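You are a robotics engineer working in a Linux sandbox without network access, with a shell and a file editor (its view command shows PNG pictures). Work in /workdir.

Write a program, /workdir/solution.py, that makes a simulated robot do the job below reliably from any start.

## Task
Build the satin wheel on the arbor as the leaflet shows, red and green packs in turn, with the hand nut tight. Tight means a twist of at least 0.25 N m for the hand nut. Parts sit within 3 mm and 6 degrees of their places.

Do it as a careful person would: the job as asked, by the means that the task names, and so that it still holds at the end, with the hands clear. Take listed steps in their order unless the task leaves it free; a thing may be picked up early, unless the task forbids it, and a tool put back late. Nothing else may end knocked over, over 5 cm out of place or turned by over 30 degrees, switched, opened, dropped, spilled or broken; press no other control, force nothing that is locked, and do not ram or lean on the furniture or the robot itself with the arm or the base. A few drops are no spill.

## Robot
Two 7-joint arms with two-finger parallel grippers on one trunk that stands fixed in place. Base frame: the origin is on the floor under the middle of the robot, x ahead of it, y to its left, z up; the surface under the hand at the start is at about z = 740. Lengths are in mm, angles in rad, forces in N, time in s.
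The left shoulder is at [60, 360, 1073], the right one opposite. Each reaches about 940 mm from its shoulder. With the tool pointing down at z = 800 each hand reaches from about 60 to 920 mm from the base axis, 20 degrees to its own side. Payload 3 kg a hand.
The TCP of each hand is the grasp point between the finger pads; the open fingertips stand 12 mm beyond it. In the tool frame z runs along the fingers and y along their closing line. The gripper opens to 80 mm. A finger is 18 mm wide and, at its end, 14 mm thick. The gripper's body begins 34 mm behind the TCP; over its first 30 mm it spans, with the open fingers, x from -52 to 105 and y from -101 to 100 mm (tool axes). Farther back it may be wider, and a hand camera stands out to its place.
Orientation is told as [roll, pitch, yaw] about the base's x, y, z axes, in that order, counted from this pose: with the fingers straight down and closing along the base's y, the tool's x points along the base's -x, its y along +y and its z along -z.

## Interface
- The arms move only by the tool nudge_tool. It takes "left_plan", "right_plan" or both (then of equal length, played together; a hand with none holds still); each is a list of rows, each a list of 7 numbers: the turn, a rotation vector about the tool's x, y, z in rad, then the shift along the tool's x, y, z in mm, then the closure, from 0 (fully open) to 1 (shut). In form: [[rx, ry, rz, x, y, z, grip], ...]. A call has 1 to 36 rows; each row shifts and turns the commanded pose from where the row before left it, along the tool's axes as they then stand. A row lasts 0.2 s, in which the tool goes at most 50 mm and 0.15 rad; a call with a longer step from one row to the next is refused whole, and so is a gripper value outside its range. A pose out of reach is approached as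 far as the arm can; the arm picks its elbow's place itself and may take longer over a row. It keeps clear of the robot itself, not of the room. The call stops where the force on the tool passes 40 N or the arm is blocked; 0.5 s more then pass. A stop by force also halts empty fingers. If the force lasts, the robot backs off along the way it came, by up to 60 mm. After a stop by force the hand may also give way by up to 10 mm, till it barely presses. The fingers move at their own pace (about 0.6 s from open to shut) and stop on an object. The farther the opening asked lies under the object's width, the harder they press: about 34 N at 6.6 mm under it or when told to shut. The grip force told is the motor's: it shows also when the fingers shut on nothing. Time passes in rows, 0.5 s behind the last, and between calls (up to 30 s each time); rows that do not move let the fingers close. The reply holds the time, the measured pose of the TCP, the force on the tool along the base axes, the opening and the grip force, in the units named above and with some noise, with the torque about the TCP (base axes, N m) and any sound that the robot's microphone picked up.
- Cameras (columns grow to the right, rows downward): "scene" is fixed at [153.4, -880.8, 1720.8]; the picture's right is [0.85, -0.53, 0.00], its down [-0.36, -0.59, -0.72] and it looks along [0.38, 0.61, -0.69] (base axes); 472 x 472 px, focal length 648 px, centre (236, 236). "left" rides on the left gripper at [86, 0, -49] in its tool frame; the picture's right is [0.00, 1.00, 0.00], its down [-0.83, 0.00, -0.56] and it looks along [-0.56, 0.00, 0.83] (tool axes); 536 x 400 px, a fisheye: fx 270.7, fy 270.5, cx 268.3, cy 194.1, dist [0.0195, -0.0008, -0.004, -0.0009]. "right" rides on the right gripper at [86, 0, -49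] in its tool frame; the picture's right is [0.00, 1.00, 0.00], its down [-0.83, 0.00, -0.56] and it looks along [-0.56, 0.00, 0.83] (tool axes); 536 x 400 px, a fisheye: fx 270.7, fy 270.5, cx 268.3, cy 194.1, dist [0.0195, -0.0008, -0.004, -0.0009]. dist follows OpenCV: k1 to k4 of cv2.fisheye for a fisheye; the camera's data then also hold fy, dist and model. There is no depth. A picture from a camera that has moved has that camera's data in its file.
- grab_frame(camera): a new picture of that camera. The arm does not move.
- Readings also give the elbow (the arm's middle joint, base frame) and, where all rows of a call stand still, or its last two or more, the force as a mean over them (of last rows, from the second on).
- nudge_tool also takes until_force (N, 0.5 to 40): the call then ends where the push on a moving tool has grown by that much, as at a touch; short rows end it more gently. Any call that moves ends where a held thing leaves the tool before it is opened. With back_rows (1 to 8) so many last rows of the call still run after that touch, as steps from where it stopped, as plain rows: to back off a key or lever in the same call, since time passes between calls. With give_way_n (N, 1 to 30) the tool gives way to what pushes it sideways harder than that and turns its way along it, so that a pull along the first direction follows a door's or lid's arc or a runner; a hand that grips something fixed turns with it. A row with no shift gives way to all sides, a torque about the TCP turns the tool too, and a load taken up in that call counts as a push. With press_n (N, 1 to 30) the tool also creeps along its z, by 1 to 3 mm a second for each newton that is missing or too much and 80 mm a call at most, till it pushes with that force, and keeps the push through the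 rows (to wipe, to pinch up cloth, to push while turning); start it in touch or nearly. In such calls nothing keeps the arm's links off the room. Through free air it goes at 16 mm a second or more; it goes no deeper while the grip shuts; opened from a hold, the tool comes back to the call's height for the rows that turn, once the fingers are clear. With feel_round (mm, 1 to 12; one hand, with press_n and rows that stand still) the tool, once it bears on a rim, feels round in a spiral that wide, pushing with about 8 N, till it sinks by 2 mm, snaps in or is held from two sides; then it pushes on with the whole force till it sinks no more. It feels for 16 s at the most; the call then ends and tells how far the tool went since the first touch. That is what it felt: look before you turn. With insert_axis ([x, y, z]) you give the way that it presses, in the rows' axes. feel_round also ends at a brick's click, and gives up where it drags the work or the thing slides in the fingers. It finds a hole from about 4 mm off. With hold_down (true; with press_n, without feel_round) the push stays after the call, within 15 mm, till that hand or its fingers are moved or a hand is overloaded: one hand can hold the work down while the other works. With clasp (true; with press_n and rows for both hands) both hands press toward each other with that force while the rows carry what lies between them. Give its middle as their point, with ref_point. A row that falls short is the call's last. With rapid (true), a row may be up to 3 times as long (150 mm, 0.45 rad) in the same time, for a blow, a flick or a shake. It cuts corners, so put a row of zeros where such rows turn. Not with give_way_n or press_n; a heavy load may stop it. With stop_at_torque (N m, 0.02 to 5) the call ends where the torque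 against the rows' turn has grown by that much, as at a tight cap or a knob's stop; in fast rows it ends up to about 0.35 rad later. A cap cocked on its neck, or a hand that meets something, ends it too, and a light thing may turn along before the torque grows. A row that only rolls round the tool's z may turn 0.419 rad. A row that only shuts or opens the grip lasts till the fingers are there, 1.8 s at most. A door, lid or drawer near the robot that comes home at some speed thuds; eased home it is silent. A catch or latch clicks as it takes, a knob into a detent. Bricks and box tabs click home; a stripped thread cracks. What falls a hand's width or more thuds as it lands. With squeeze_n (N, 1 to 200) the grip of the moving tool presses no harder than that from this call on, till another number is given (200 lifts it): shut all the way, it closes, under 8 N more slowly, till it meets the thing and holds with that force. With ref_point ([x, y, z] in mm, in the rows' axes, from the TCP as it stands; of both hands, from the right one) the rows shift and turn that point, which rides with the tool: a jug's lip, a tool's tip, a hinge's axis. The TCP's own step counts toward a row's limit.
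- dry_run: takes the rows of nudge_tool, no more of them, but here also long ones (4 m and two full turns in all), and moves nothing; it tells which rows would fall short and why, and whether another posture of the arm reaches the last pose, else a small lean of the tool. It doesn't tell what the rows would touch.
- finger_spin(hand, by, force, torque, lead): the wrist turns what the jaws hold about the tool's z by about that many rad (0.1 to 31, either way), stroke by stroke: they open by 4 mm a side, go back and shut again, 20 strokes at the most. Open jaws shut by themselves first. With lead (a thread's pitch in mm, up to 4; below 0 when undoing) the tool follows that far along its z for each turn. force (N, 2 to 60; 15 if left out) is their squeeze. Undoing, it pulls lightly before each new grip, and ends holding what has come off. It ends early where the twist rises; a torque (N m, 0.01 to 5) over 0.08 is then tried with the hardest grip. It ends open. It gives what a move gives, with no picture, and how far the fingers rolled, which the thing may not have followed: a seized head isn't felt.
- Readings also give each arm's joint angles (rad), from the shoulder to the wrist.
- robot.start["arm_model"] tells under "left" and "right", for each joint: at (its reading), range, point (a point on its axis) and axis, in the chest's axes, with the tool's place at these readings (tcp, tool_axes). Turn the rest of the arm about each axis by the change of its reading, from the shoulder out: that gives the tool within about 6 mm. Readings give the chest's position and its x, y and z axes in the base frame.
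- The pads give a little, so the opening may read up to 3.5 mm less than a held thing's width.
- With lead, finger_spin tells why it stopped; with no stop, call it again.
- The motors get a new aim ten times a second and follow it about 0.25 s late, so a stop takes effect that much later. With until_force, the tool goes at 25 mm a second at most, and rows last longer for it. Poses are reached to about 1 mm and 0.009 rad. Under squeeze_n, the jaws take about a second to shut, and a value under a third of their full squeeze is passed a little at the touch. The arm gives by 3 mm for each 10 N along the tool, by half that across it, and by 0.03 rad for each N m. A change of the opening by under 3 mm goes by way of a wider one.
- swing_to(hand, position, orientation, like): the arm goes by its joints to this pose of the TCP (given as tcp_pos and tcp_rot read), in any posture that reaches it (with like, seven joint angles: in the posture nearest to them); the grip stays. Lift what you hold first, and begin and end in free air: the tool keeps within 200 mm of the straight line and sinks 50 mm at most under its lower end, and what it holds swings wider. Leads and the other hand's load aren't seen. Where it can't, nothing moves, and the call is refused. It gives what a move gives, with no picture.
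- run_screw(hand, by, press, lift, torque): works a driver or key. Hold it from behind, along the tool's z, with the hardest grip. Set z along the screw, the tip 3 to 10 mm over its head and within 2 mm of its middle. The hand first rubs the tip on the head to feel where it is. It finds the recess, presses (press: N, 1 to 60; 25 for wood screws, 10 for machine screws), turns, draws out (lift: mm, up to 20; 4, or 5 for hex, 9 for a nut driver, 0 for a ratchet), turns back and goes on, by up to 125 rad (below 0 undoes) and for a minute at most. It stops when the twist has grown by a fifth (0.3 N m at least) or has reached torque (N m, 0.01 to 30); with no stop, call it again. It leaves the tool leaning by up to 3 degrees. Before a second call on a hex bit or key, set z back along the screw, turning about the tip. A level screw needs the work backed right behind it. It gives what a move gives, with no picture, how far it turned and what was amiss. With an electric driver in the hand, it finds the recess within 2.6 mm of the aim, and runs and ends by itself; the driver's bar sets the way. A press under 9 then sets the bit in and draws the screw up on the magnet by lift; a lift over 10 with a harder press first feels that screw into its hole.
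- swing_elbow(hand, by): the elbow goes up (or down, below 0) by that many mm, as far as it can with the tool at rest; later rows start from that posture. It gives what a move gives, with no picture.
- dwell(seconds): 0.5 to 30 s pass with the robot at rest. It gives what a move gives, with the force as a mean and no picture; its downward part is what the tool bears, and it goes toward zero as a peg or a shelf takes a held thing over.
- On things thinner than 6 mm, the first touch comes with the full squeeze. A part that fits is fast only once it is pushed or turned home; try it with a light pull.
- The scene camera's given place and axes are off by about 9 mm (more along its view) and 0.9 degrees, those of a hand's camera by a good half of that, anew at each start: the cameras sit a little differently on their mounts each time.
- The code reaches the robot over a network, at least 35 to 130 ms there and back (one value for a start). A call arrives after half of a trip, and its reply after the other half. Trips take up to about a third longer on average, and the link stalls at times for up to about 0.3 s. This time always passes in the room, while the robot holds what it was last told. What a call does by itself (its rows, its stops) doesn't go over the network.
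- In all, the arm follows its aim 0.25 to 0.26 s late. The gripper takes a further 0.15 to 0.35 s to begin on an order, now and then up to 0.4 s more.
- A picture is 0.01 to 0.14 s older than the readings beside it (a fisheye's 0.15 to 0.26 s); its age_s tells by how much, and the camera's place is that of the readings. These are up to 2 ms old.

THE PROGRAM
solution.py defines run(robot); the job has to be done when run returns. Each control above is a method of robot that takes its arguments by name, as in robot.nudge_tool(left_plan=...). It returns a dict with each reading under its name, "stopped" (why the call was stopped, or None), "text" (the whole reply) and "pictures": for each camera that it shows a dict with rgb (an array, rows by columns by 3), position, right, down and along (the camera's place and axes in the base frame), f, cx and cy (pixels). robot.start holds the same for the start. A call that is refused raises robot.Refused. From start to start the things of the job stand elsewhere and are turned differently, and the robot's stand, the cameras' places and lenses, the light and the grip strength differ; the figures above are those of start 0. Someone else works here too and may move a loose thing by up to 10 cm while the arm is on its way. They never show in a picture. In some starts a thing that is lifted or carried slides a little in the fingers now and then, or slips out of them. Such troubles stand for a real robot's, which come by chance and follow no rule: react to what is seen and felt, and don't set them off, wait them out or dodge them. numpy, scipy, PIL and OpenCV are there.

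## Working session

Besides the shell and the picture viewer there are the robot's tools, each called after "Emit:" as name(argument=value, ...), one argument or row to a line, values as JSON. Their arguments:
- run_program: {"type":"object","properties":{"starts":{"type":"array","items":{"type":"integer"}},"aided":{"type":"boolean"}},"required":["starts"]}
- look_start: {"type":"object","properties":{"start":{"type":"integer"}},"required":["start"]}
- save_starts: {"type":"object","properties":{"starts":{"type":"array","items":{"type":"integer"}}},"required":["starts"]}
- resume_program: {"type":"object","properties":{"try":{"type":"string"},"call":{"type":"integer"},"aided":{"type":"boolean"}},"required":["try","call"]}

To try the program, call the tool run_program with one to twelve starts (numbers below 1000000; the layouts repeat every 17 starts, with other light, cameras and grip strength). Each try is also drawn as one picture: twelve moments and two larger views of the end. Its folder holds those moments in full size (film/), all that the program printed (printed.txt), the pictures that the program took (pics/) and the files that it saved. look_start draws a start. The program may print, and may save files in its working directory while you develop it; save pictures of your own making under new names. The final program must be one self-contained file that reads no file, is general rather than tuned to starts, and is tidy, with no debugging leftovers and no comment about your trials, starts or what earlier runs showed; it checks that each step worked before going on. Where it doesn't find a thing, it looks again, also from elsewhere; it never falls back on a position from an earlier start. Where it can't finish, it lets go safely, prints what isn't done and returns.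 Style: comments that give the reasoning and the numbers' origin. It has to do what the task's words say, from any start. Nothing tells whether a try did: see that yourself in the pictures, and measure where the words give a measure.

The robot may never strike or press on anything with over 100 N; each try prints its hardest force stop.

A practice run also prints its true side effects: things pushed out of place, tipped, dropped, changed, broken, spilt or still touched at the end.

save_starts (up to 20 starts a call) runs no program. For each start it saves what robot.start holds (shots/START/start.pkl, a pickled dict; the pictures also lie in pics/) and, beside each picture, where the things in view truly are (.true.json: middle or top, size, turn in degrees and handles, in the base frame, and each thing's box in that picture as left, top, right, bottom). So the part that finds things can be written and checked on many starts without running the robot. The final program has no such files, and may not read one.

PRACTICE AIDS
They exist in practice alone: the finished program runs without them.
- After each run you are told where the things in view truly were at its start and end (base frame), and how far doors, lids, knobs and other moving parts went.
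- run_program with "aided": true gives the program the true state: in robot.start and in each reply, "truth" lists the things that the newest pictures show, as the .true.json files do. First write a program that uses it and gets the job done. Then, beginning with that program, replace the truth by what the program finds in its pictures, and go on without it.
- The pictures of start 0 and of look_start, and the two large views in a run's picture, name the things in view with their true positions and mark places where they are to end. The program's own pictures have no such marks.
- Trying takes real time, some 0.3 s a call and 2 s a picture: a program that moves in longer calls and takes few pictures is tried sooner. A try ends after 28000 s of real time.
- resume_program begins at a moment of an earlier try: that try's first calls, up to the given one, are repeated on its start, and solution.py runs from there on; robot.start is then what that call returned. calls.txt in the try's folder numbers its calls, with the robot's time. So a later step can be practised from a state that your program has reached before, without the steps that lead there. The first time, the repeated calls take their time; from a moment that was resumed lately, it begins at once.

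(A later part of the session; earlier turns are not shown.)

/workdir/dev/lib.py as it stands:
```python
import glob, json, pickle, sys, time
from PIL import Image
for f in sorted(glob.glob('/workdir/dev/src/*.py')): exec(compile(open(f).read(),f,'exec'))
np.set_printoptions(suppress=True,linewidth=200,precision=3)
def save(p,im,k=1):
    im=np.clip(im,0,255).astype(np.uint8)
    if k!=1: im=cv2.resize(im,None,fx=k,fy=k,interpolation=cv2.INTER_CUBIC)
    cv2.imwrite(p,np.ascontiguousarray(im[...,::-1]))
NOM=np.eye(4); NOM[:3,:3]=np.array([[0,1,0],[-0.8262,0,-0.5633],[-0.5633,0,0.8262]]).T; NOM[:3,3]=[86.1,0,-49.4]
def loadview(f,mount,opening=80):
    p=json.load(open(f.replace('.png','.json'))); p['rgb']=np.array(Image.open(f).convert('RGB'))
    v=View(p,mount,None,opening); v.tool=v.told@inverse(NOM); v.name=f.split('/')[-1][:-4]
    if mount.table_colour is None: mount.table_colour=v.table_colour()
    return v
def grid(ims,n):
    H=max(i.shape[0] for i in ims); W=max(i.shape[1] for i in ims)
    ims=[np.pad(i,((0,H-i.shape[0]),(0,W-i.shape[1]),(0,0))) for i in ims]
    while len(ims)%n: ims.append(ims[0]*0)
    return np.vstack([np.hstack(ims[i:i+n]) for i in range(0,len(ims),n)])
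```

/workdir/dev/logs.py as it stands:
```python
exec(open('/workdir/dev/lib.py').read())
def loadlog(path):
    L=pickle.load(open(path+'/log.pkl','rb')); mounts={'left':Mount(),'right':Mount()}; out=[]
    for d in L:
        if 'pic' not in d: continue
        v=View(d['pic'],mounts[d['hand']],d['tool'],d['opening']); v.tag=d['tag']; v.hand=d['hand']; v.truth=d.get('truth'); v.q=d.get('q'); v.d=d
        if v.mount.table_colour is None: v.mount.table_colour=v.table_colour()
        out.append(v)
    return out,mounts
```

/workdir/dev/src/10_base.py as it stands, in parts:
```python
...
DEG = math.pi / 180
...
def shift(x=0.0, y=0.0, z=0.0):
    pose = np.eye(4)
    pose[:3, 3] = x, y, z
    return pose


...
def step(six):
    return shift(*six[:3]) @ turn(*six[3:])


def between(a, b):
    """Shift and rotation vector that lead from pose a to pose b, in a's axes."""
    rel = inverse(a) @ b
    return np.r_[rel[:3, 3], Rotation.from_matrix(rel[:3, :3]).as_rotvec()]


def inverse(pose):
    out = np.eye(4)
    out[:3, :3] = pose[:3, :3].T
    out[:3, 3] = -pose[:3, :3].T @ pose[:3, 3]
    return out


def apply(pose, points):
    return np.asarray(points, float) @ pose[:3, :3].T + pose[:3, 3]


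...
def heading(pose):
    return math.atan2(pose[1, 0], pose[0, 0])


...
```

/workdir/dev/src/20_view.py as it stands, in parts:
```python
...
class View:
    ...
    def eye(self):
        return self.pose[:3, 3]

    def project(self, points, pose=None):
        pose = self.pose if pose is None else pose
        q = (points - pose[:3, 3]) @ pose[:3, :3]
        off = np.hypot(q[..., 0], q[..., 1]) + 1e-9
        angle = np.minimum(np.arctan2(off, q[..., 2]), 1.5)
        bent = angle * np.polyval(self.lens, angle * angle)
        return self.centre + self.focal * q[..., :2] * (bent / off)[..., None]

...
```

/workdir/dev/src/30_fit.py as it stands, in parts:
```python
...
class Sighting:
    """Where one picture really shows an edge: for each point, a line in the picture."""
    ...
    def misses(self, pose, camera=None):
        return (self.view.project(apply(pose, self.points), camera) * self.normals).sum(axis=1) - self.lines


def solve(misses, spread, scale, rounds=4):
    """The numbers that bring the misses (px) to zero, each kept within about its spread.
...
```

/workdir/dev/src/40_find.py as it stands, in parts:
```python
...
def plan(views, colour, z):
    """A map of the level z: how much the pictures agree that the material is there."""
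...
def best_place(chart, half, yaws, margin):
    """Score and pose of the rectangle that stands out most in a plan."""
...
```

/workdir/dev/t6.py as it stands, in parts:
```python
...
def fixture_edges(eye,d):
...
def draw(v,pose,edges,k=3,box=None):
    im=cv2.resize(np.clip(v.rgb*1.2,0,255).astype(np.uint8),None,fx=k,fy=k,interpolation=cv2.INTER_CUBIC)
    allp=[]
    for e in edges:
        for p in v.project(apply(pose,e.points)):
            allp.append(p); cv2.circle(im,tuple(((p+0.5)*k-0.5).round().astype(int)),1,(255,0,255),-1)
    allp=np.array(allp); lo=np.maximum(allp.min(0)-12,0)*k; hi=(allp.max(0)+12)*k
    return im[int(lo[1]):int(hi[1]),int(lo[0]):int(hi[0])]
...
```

View /workdir/viz/a.png

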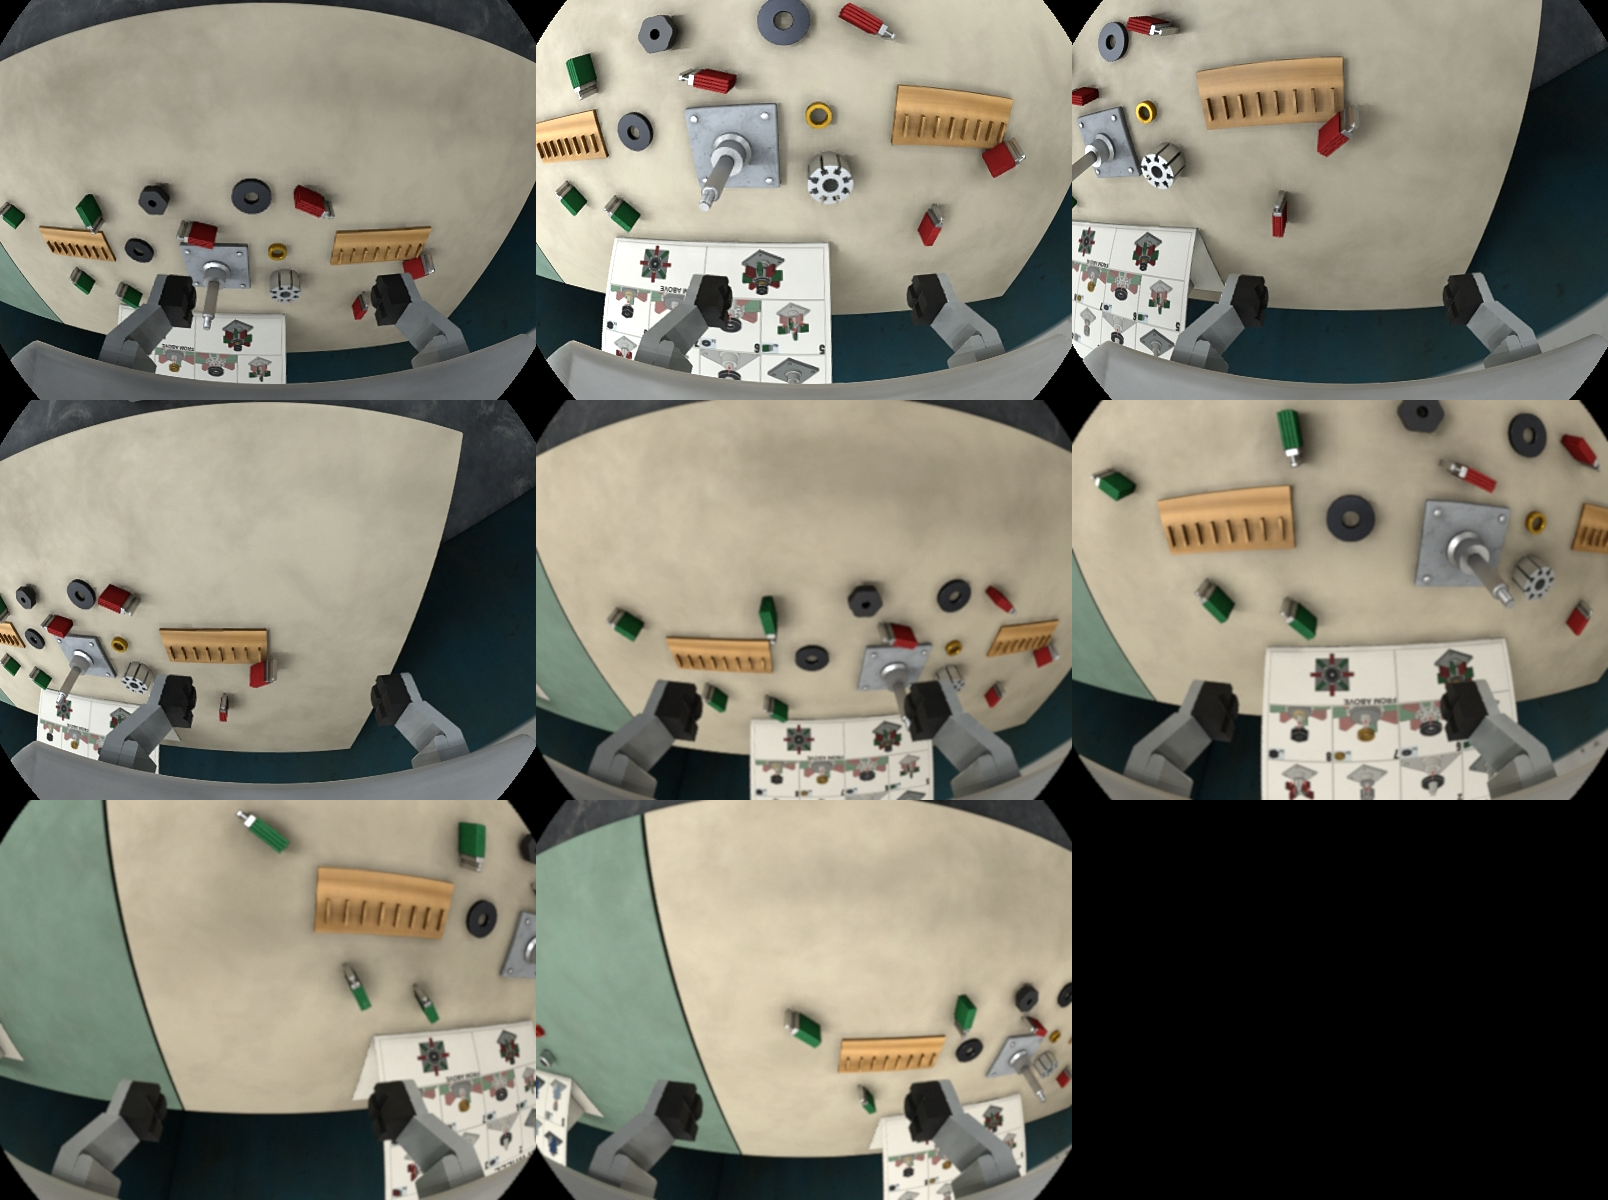

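View /workdir/viz/b.png

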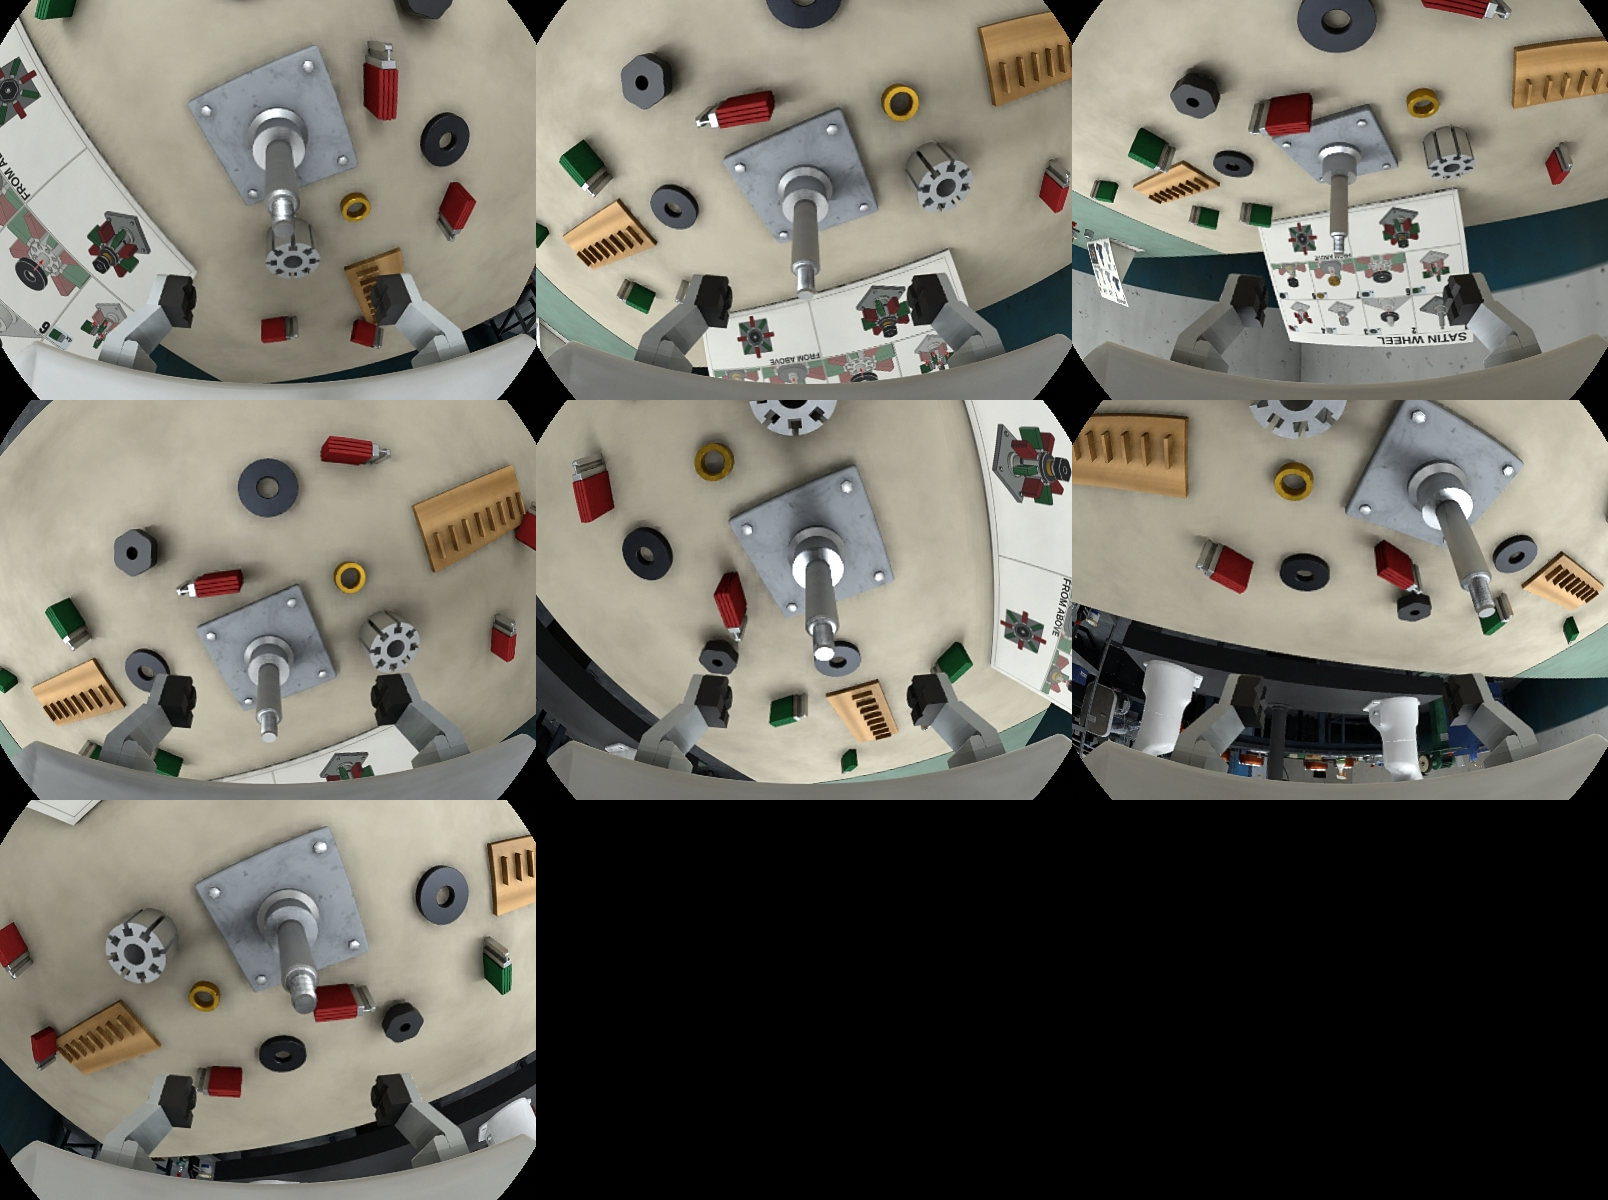

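```bash
cd /workdir && cat > dev/t7.py <<'EOF'
exec(open('dev/logs.py').read())
src=open('dev/t6.py').read().split("if __name__")[0].split('\n',1)[1]; exec(src)
def fit(V,m,P,d,free=True):
    for reach in (20,12,8,5,3,2,2,2):
        S=[[Sighting(v,P,e,[],reach) for e in fixture_edges(apply(inverse(P),v.eye),d)[:1 if reach>6 else 4]] for v in V]
        def mis(x,split=False):
            P1=P@step(np.r_[x[6:9],0,0,x[9]]); E=m.error@step(x[:6]); out=[[],[],[],[]]
            for ss in S:
                for i,s in enumerate(ss):
                    q=s.points.copy(); dd=x[10:]
                    if i==0: q[:,:2]*=1+dd[0]/60; q[:,2]+=dd[1]
                    if i==1: q[:,:2]*=1+dd[3]/20; q[:,2]+=dd[2]
                    if i==3: q[:,:2]*=1+dd[5]/5; q[:,2]+=dd[4]
                    out[i].append((s.view.project(apply(P1,q),s.view.told@E)*s.normals).sum(1)-s.lines)
            out=[np.concatenate(o) for o in out if o]
            return out if split else np.concatenate(out)
        f=1 if (reach<4 and free) else 1e-3
        x,se=solve(mis,np.r_[5,5,5,.02,.02,.02,8,8,.001,.05,np.array([3,3,3,1,3,1])*f],reach*0.2)
        r=mis(x,True)
        P=P@step(np.r_[x[6:9],0,0,x[9]]); m.error=m.error@step(x[:6]); d=d+x[10:]
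    print(between(np.eye(4),m.error)*[1,1,1,1000,1000,1000],P[:3,3],heading(P)/DEG,d); print('   ',se*1, [(len(a),np.median(abs(a)).round(2)) for a in r])
    return P,d
if __name__=='__main__':
  for st,h in ((1,'left'),(1,'right'),(2,'left')):
    A,ms=loadlog(f'runs/006_start{st}')
    sc,P=best_place(plan([v for v in A if v.tag!='cal'],'grey',748),(60,60),np.arange(-45,45,7.5)*DEG,20)
    V=[v for v in A if v.tag=='cal' and v.hand==h]
    P,d=fit(V,ms[h],P,np.array([60,8,44,20,135,5.]))
    if (st,h)==(1,'left'): save('viz/a.png',grid([draw(v,P,fixture_edges(apply(inverse(P),v.eye),d)) for v in V[:8]],4))
EOF
python3 dev/t7.py
```

```text
[ -7.452  -3.13  -14.787  -2.28   -0.176  -5.955] [769.357  30.48  740.   ] 0.0506689075464415 [ 58.889  10.102  43.896  20.12  134.561   4.956]
    [0.109 0.179 0.139 0.001 0.001 0.001 0.032 0.039 0.001 0.001 0.085 0.307 0.249 0.037 0.197 0.042] [(416, np.float64(0.27)), (355, np.float64(0.16)), (321, np.float64(0.17)), (147, np.float64(0.27))]
[ 1.166 -0.706  4.105  0.881 -2.038  4.841] [770.558  30.139 740.   ] 0.12225542767483842 [ 59.177  10.441  44.745  20.19  135.426   4.897]
    [0.092 0.174 0.123 0.001 0.    0.    0.034 0.033 0.001 0.001 0.074 0.303 0.25  0.033 0.208 0.037] [(407, np.float64(0.31)), (344, np.float64(0.17)), (316, np.float64(0.24)), (145, np.float64(0.28))]
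[-0.363 -1.871 -4.697 -3.351  6.344 12.493] [719.223 -19.743 740.   ] -0.10969689407393027 [ 59.271  10.065  44.395  20.127 135.226   4.967]
    [0.108 0.184 0.15  0.001 0.001 0.001 0.029 0.036 0.001 0.001 0.093 0.304 0.224 0.035 0.178 0.037] [(373, np.float64(0.3)), (353, np.float64(0.12)), (322, np.float64(0.18)), (146, np.float64(0.19))]
```

View /workdir/viz/a.png

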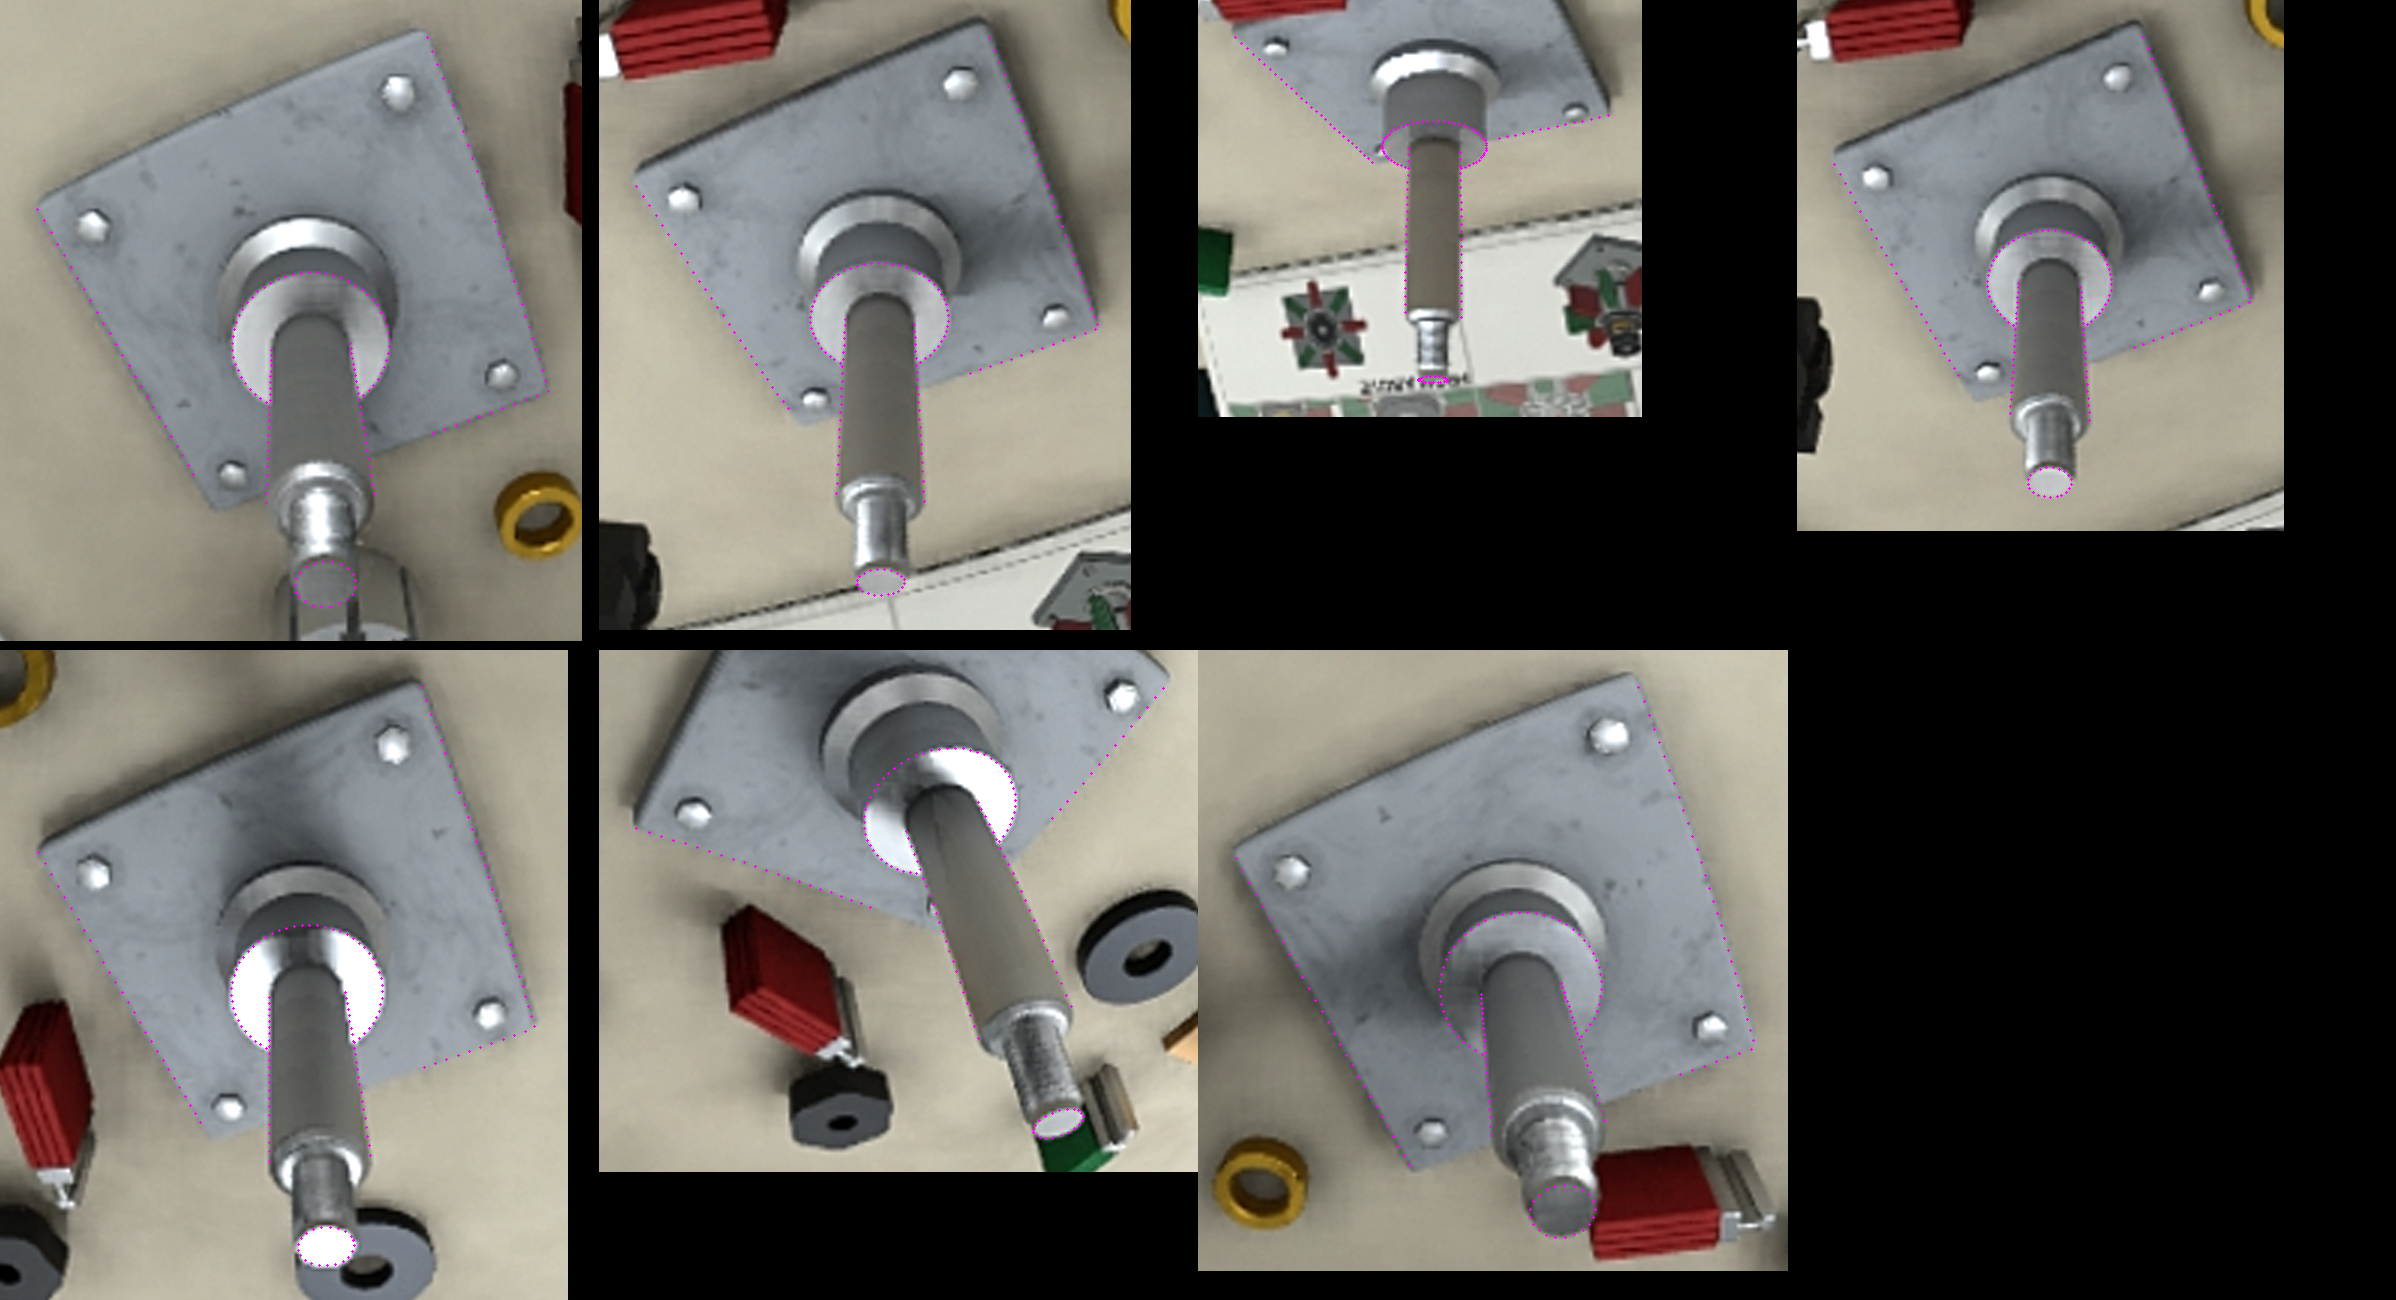

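```bash
cd /workdir && cat > dev/t8.py <<'EOF'
exec(open('dev/t7.py').read().split("if __name__=='__main__':\n  for st")[0])
for st,h in ((1,'left'),(1,'right'),(2,'left')):
  for ids in ((0,1,2,3,4,5,6),(0,1,4,6),(0,1,3,4,6),(0,1,4)):
    A,ms=loadlog(f'runs/006_start{st}')
    sc,P=best_place(plan([v for v in A if v.tag!='cal'],'grey',748),(60,60),np.arange(-45,45,7.5)*DEG,20)
    V=[v for v in A if v.tag=='cal' and v.hand==h]
    P,d=fit([V[i] for i in ids],ms[h],P,np.array([59.7,8.5,44.3,20.1,135,4.95]),False)
  print()
EOF
python3 dev/t8.py | cut -c1-250 | sed 's/np.float64//g; s/\[ 59.7.*//; s/0.001 0.001 0.001 0.001.*\] \[/ /'
```

```text
[ -7.663  -2.601 -15.253  -0.616   1.04   -5.711] [769.424  30.433 740.   ] 0.14063230519245395 [ 59.698   8.5    44.299  20.1   135.      4.95 ]
    [0.113 0.11  0.092 0.001 0.001 0.001 0.031 0.039 0.001 0.001 0.003 0.003 0.003 0.001 0.003 0.001] [(421, (0.41)), (355, (0.23)), (319, (0.19)), (147, (0.26))]
[ -7.211  -2.738 -15.931  -1.044  -1.554  -1.805] [769.272  30.294 740.   ] -0.158204986285271 [ 59.699   8.5    44.3    20.1   135.      4.95 ]
    [0.216 0.166 0.147 0.001 0.001 0.002 0.042 0.054 0.001 0.002 0.003 0.003 0.003 0.001 0.003 0.001] [(271, (0.36)), (202, (0.22)), (182, (0.17)), (84, (0.31))]
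[ -7.704  -2.67  -15.669  -0.733   1.227  -4.881] [769.36  30.4  740.  ] 0.09411985284558226 [ 59.698   8.5    44.299  20.1   135.      4.95 ]
    [0.126 0.139 0.115 0.001 0.001 0.001 0.033 0.04  0.001 0.002 0.003 0.003 0.003 0.001 0.003 0.001] [(340, (0.36)), (253, (0.21)), (227, (0.17)), (105, (0.25))]
[ -7.456  -3.332 -16.196  -3.45   -0.256  -0.894] [769.238  30.352 740.   ] -0.30761324464103906 [ 59.699   8.5    44.3    20.1   135.      4.95 ]
    [0.216 0.215 0.173 0.001 0.001 0.002 0.042 0.059 0.001 0.002 0.003 0.003 0.003 0.001 0.003 0.001] [(204, (0.34)), (152, (0.21)), (137, (0.12)), (63, (0.25))]

[ 1.209 -0.802  4.264  2.388 -2.355  5.217] [770.606  30.132 740.   ] 0.24499926155674226 [ 59.698   8.501  44.299  20.1   135.      4.95 ]
    [0.091 0.08  0.073 0.    0.    0.    0.029 0.033 0.001 0.001 0.003 0.003 0.003 0.001 0.003 0.001] [(411, (0.39)), (346, (0.27)), (318, (0.21)), (145, (0.28))]
[ 1.152 -1.061  3.859  0.873 -2.051  4.552] [770.616  30.13  740.   ] 0.21724494574648034 [ 59.699   8.5    44.299  20.1   135.001   4.95 ]
    [0.27  0.127 0.127 0.001 0.002 0.002 0.034 0.076 0.001 0.003 0.003 0.003 0.003 0.001 0.003 0.001] [(288, (0.33)), (197, (0.29)), (183, (0.22)), (83, (0.18))]
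[ 1.158 -0.919  4.009  1.769 -2.121  5.026] [770.608  30.118 740.   ] 0.21505118599366702 [ 59.699   8.5    44.299  20.1   135.001   4.95 ]
    [0.104 0.099 0.099 0.001 0.001 0.001 0.031 0.035 0.001 0.001 0.003 0.003 0.003 0.001 0.003 0.001] [(327, (0.3)), (248, (0.28)), (228, (0.2)), (103, (0.24))]
[ 1.32  -0.958  4.085  1.067 -3.237  5.528] [770.651  30.072 740.   ] 0.08443711407966066 [ 59.699   8.5    44.3    20.1   135.      4.95 ]
    [0.278 0.166 0.151 0.001 0.002 0.003 0.039 0.092 0.001 0.003 0.003 0.003 0.003 0.001 0.003 0.001] [(197, (0.41)), (149, (0.26)), (137, (0.21)), (63, (0.2))]

[-0.426 -1.75  -4.64  -1.805  6.655 12.664] [719.196 -19.749 740.   ] 0.023785834622456762 [ 59.699   8.501  44.299  20.1   135.001   4.95 ]
    [0.108 0.1   0.091 0.    0.001 0.001 0.026 0.037 0.001 0.001 0.003 0.003 0.003 0.001 0.003 0.001] [(402, (0.39)), (352, (0.18)), (322, (0.18)), (146, (0.24))]
[-0.336 -1.752 -4.62  -1.992  6.13  14.552] [719.179 -19.818 740.   ] -0.10883395946878892 [ 59.699   8.5    44.299  20.1   135.001   4.95 ]
    [0.196 0.144 0.128 0.001 0.001 0.002 0.028 0.05  0.001 0.002 0.003 0.003 0.003 0.001 0.003 0.001] [(257, (0.39)), (200, (0.16)), (184, (0.17)), (82, (0.22))]
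[-0.455 -1.774 -4.642 -2.103  6.789 14.167] [719.185 -19.801 740.   ] -0.07795661889071406 [ 59.698   8.5    44.299  20.1   135.001   4.95 ]
    [0.122 0.125 0.104 0.001 0.001 0.001 0.027 0.04  0.001 0.002 0.003 0.003 0.003 0.001 0.003 0.001] [(324, (0.39)), (251, (0.14)), (230, (0.17)), (103, (0.19))]
[-0.535 -1.746 -4.499 -2.003  7.213 14.932] [719.177 -19.806 740.   ] -0.14081376308100643 [ 59.699   8.5    44.3    20.1   135.      4.95 ]
    [0.209 0.18  0.159 0.001 0.001 0.002 0.031 0.054 0.001 0.003 0.003 0.003 0.003 0.001 0.003 0.001] [(165, (0.41)), (151, (0.14)), (138, (0.15)), (63, (0.17))]
```

```bash
cd /workdir && cat > dev/t9.py <<'EOF'
exec(open('dev/t7.py').read().split("if __name__=='__main__':\n  for st")[0])
for st,h in ((1,'left'),(1,'right'),(2,'left')):
    A,ms=loadlog(f'runs/006_start{st}'); m=ms[h]
    sc,P=best_place(plan([v for v in A if v.tag!='cal'],'grey',748),(60,60),np.arange(-45,45,7.5)*DEG,20)
    V=[v for v in A if v.tag=='cal' and v.hand==h]
    P,d=fit(V,m,P,np.array([59.7,8.5,44.3,20.1,135,4.95]))
    print(V[0].focal,V[0].centre,V[0].lens)
    for v in V: print('   told mount',between(NOM,inverse(v.tool)@v.told)*[1,1,1,1e3,1e3,1e3], v.d['pic'].get('age_s'))
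    S=[[Sighting(v,P,e,[],2) for e in fixture_edges(apply(inverse(P),v.eye),d)] for v in V]
    # free intrinsics
    f0,c0,l0=V[0].focal.copy(),V[0].centre.copy(),V[0].lens.copy()
    def mis(x,split=False):
        P1=P@step(np.r_[x[6:9],0,0,x[9]]); E=m.error@step(x[:6]); out=[[],[],[],[]]
        for ss in S:
            v=ss[0].view; v.focal=f0+x[16]+np.array([0,x[20]]); v.centre=c0+x[17:19]; v.lens=l0+np.array([0,0,0,x[19],0])
            for i,s in enumerate(ss):
                q=s.points.copy(); dd=x[10:]
                if i==0: q[:,:2]*=1+dd[0]/60; q[:,2]+=dd[1]
                if i==1: q[:,:2]*=1+dd[3]/20; q[:,2]+=dd[2]
                if i==3: q[:,:2]*=1+dd[5]/5; q[:,2]+=dd[4]
                out[i].append((s.view.project(apply(P1,q),s.view.told@E)*s.normals).sum(1)-s.lines)
        out=[np.concatenate(o) for o in out if o]
        return out if split else np.concatenate(out)
    x,se=solve(mis,np.r_[5,5,5,.02,.02,.02,8,8,.001,.05,3,3,3,1,3,1,10,10,10,.05,3],0.4)
    print('intr',x,'\n    ',se,[(np.median(abs(a)).round(2)) for a in mis(x,True)])
    mis(x*0)
    for ss in S:
        f=lambda x: np.concatenate([s.misses(P@shift(*x)) for s in ss])
        x,se=solve(f,np.r_[3,3,3.],0.4); print('   view',x,se,np.median(abs(f(x))).round(2))
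EOF
python3 dev/t9.py | cut -c1-250 | sed 's/np.float64//g'
```

```text
[ -7.443  -3.133 -14.787  -2.261  -0.236  -5.92 ] [769.353  30.477 740.   ] 0.050794200367655036 [ 58.893  10.079  43.892  20.122 134.557   4.955]
    [0.109 0.178 0.139 0.001 0.001 0.001 0.032 0.039 0.001 0.001 0.085 0.307 0.249 0.037 0.197 0.042] [(416, (0.28)), (355, (0.16)), (322, (0.17)), (147, (0.26))]
[270.7 270.5] [268.3 194.1] [-0.001 -0.004 -0.001  0.019  1.   ]
   told mount [ 0.681 -0.005  2.564  0.156  0.594 -1.492] 0.184
   told mount [ 0.101 -1.07   2.262  0.671  1.728 -0.49 ] 0.167
   told mount [ 0.144 -0.566  2.023  1.277  1.24   1.323] 0.192
   told mount [-0.152 -1.319  2.698  0.885  1.964 -0.039] 0.196
   told mount [-0.611 -0.24   2.806  3.24   0.161 -0.483] 0.176
   told mount [-0.706  0.104  3.381  2.012  0.222 -0.452] 0.177
   told mount [-0.127  0.471  3.647  0.394 -0.456 -0.4  ] 0.192
intr [ 0.014  0.099 -1.645  0.005  0.003  0.    -0.011 -0.024  0.    -0.001 -0.111 -0.004 -0.067 -0.003  0.206 -0.     2.253  0.785 -1.178  0.001 -0.597] 
     [0.114 0.193 0.669 0.006 0.005 0.001 0.032 0.041 0.001 0.002 0.114 0.506 0.366 0.039 0.241 0.043 0.823 1.307 1.635 0.004 0.384] [(0.25), (0.17), (0.17), (0.25)]
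   view [ 0.078  0.116 -0.014] [0.057 0.136 0.211] 0.24
   view [-0.174  0.146  0.128] [0.196 0.085 0.224] 0.19
   view [-0.184  0.006  0.142] [0.602 0.293 0.32 ] 0.24
   view [-0.191  0.08   0.199] [0.209 0.091 0.294] 0.16
   view [-0.244 -0.451 -0.39 ] [0.063 0.166 0.214] 0.18
   view [-0.118 -0.293 -0.231] [0.132 0.187 0.181] 0.13
   view [-0.028 -0.011 -0.309] [0.13  0.046 0.206] 0.24
[ 1.159 -0.69   4.083  0.901 -1.999  4.868] [770.561  30.14  740.   ] 0.12614166568152138 [ 59.179  10.458  44.761  20.19  135.453   4.899]
    [0.093 0.175 0.124 0.001 0.001 0.    0.035 0.033 0.001 0.001 0.074 0.304 0.25  0.033 0.209 0.038] [(407, (0.31)), (344, (0.16)), (316, (0.24)), (138, (0.28))]
[270.7 270.5] [268.3 194.1] [-0.001 -0.004 -0.001  0.019  1.   ]
   told mount [ 0.327  0.523 -0.058  1.913  0.162  0.102] 0.171
   told mount [-0.324  0.397 -0.091  1.206  0.466 -0.605] 0.185
   told mount [-0.532  0.451  0.223  0.654  1.613  0.497] 0.193
   told mount [-0.061  0.482 -0.356  0.667  0.548 -0.228] 0.201
   told mount [-0.385  0.03  -0.225 -0.316 -0.954 -1.428] 0.181
   told mount [-0.11   0.404 -0.348  2.189  0.948 -0.642] 0.182
   told mount [ 0.128 -0.098 -0.535  1.286  0.446 -1.178] 0.183
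intr [-0.011 -0.297  0.864 -0.003 -0.001  0.    -0.02  -0.003  0.    -0.001 -0.075  0.329  0.067 -0.006 -0.312  0.012 -1.367 -0.389  0.481 -0.001  0.808] 
     [0.093 0.186 0.416 0.004 0.003 0.001 0.036 0.034 0.001 0.001 0.101 0.472 0.343 0.035 0.256 0.037 0.625 0.906 1.332 0.001 0.319] [(0.31), (0.17), (0.22), (0.27)]
   view [-0.016  0.065  0.082] [0.076 0.109 0.175] 0.22
   view [-0.252 -0.178  0.136] [0.154 0.075 0.171] 0.22
   view [ 2.461  1.472 -1.484] [0.517 0.279 0.294] 0.24
   view [ 0.361  0.18  -0.304] [0.342 0.189 0.418] 0.22
   view [-0.075  0.239 -0.372] [0.053 0.131 0.189] 0.27
   view [-0.099  0.299 -0.306] [0.07  0.138 0.14 ] 0.17
   view [ 0.025 -0.001  0.189] [0.065 0.051 0.134] 0.2
[-0.362 -1.858 -4.712 -3.294  6.33  12.424] [719.227 -19.742 740.   ] -0.1045208878313575 [ 59.271  10.054  44.392  20.128 135.237   4.967]
    [0.108 0.185 0.15  0.001 0.001 0.001 0.029 0.036 0.001 0.001 0.093 0.304 0.224 0.035 0.178 0.037] [(373, (0.31)), (353, (0.12)), (322, (0.18)), (146, (0.19))]
[270.7 270.5] [268.3 194.1] [-0.001 -0.004 -0.001  0.019  1.   ]
   told mount [ 0.658 -0.124  0.191  2.158  0.543  0.323] 0.237
   told mount [ 0.024 -1.1    0.023 -0.449 -1.733  0.151] 0.237
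   told mount [ 0.049 -0.27  -0.354  1.545 -0.297 -0.26 ] 0.239
   told mount [ 0.118 -0.899  0.219  1.664 -0.696  0.325] 0.228
   told mount [-0.793 -0.253  0.568  0.037 -0.915  1.184] 0.242
   told mount [-0.814  0.121  0.997  1.008 -0.409  0.045] 0.254
   told mount [ 0.217  0.482  0.849  2.405 -0.702  0.874] 0.243
intr [ 0.074 -0.182 -1.424  0.002  0.009  0.001 -0.028 -0.024  0.     0.001 -0.318  1.14   0.6   -0.043  0.166  0.008  1.515  2.559 -1.056 -0.001  1.108] 
     [0.11  0.222 0.663 0.007 0.006 0.001 0.029 0.037 0.001 0.002 0.137 0.529 0.339 0.038 0.204 0.037 0.928 1.515 2.12  0.005 0.44 ] [(0.28), (0.13), (0.16), (0.18)]
   view [-0.096 -0.123  0.128] [0.07  0.124 0.183] 0.2
   view [ 0.11  -0.097 -0.016] [0.218 0.126 0.248] 0.18
   view [ 1.565 -0.752 -0.931] [0.58  0.32  0.331] 0.23
   view [ 0.201 -0.028 -0.111] [0.163 0.082 0.265] 0.16
   view [-0.083 -0.128 -0.21 ] [0.065 0.117 0.183] 0.16
   view [-0.078  0.016 -0.056] [0.149 0.12  0.163] 0.14
   view [ 0.125 -0.085  0.101] [0.095 0.061 0.192] 0.19
```

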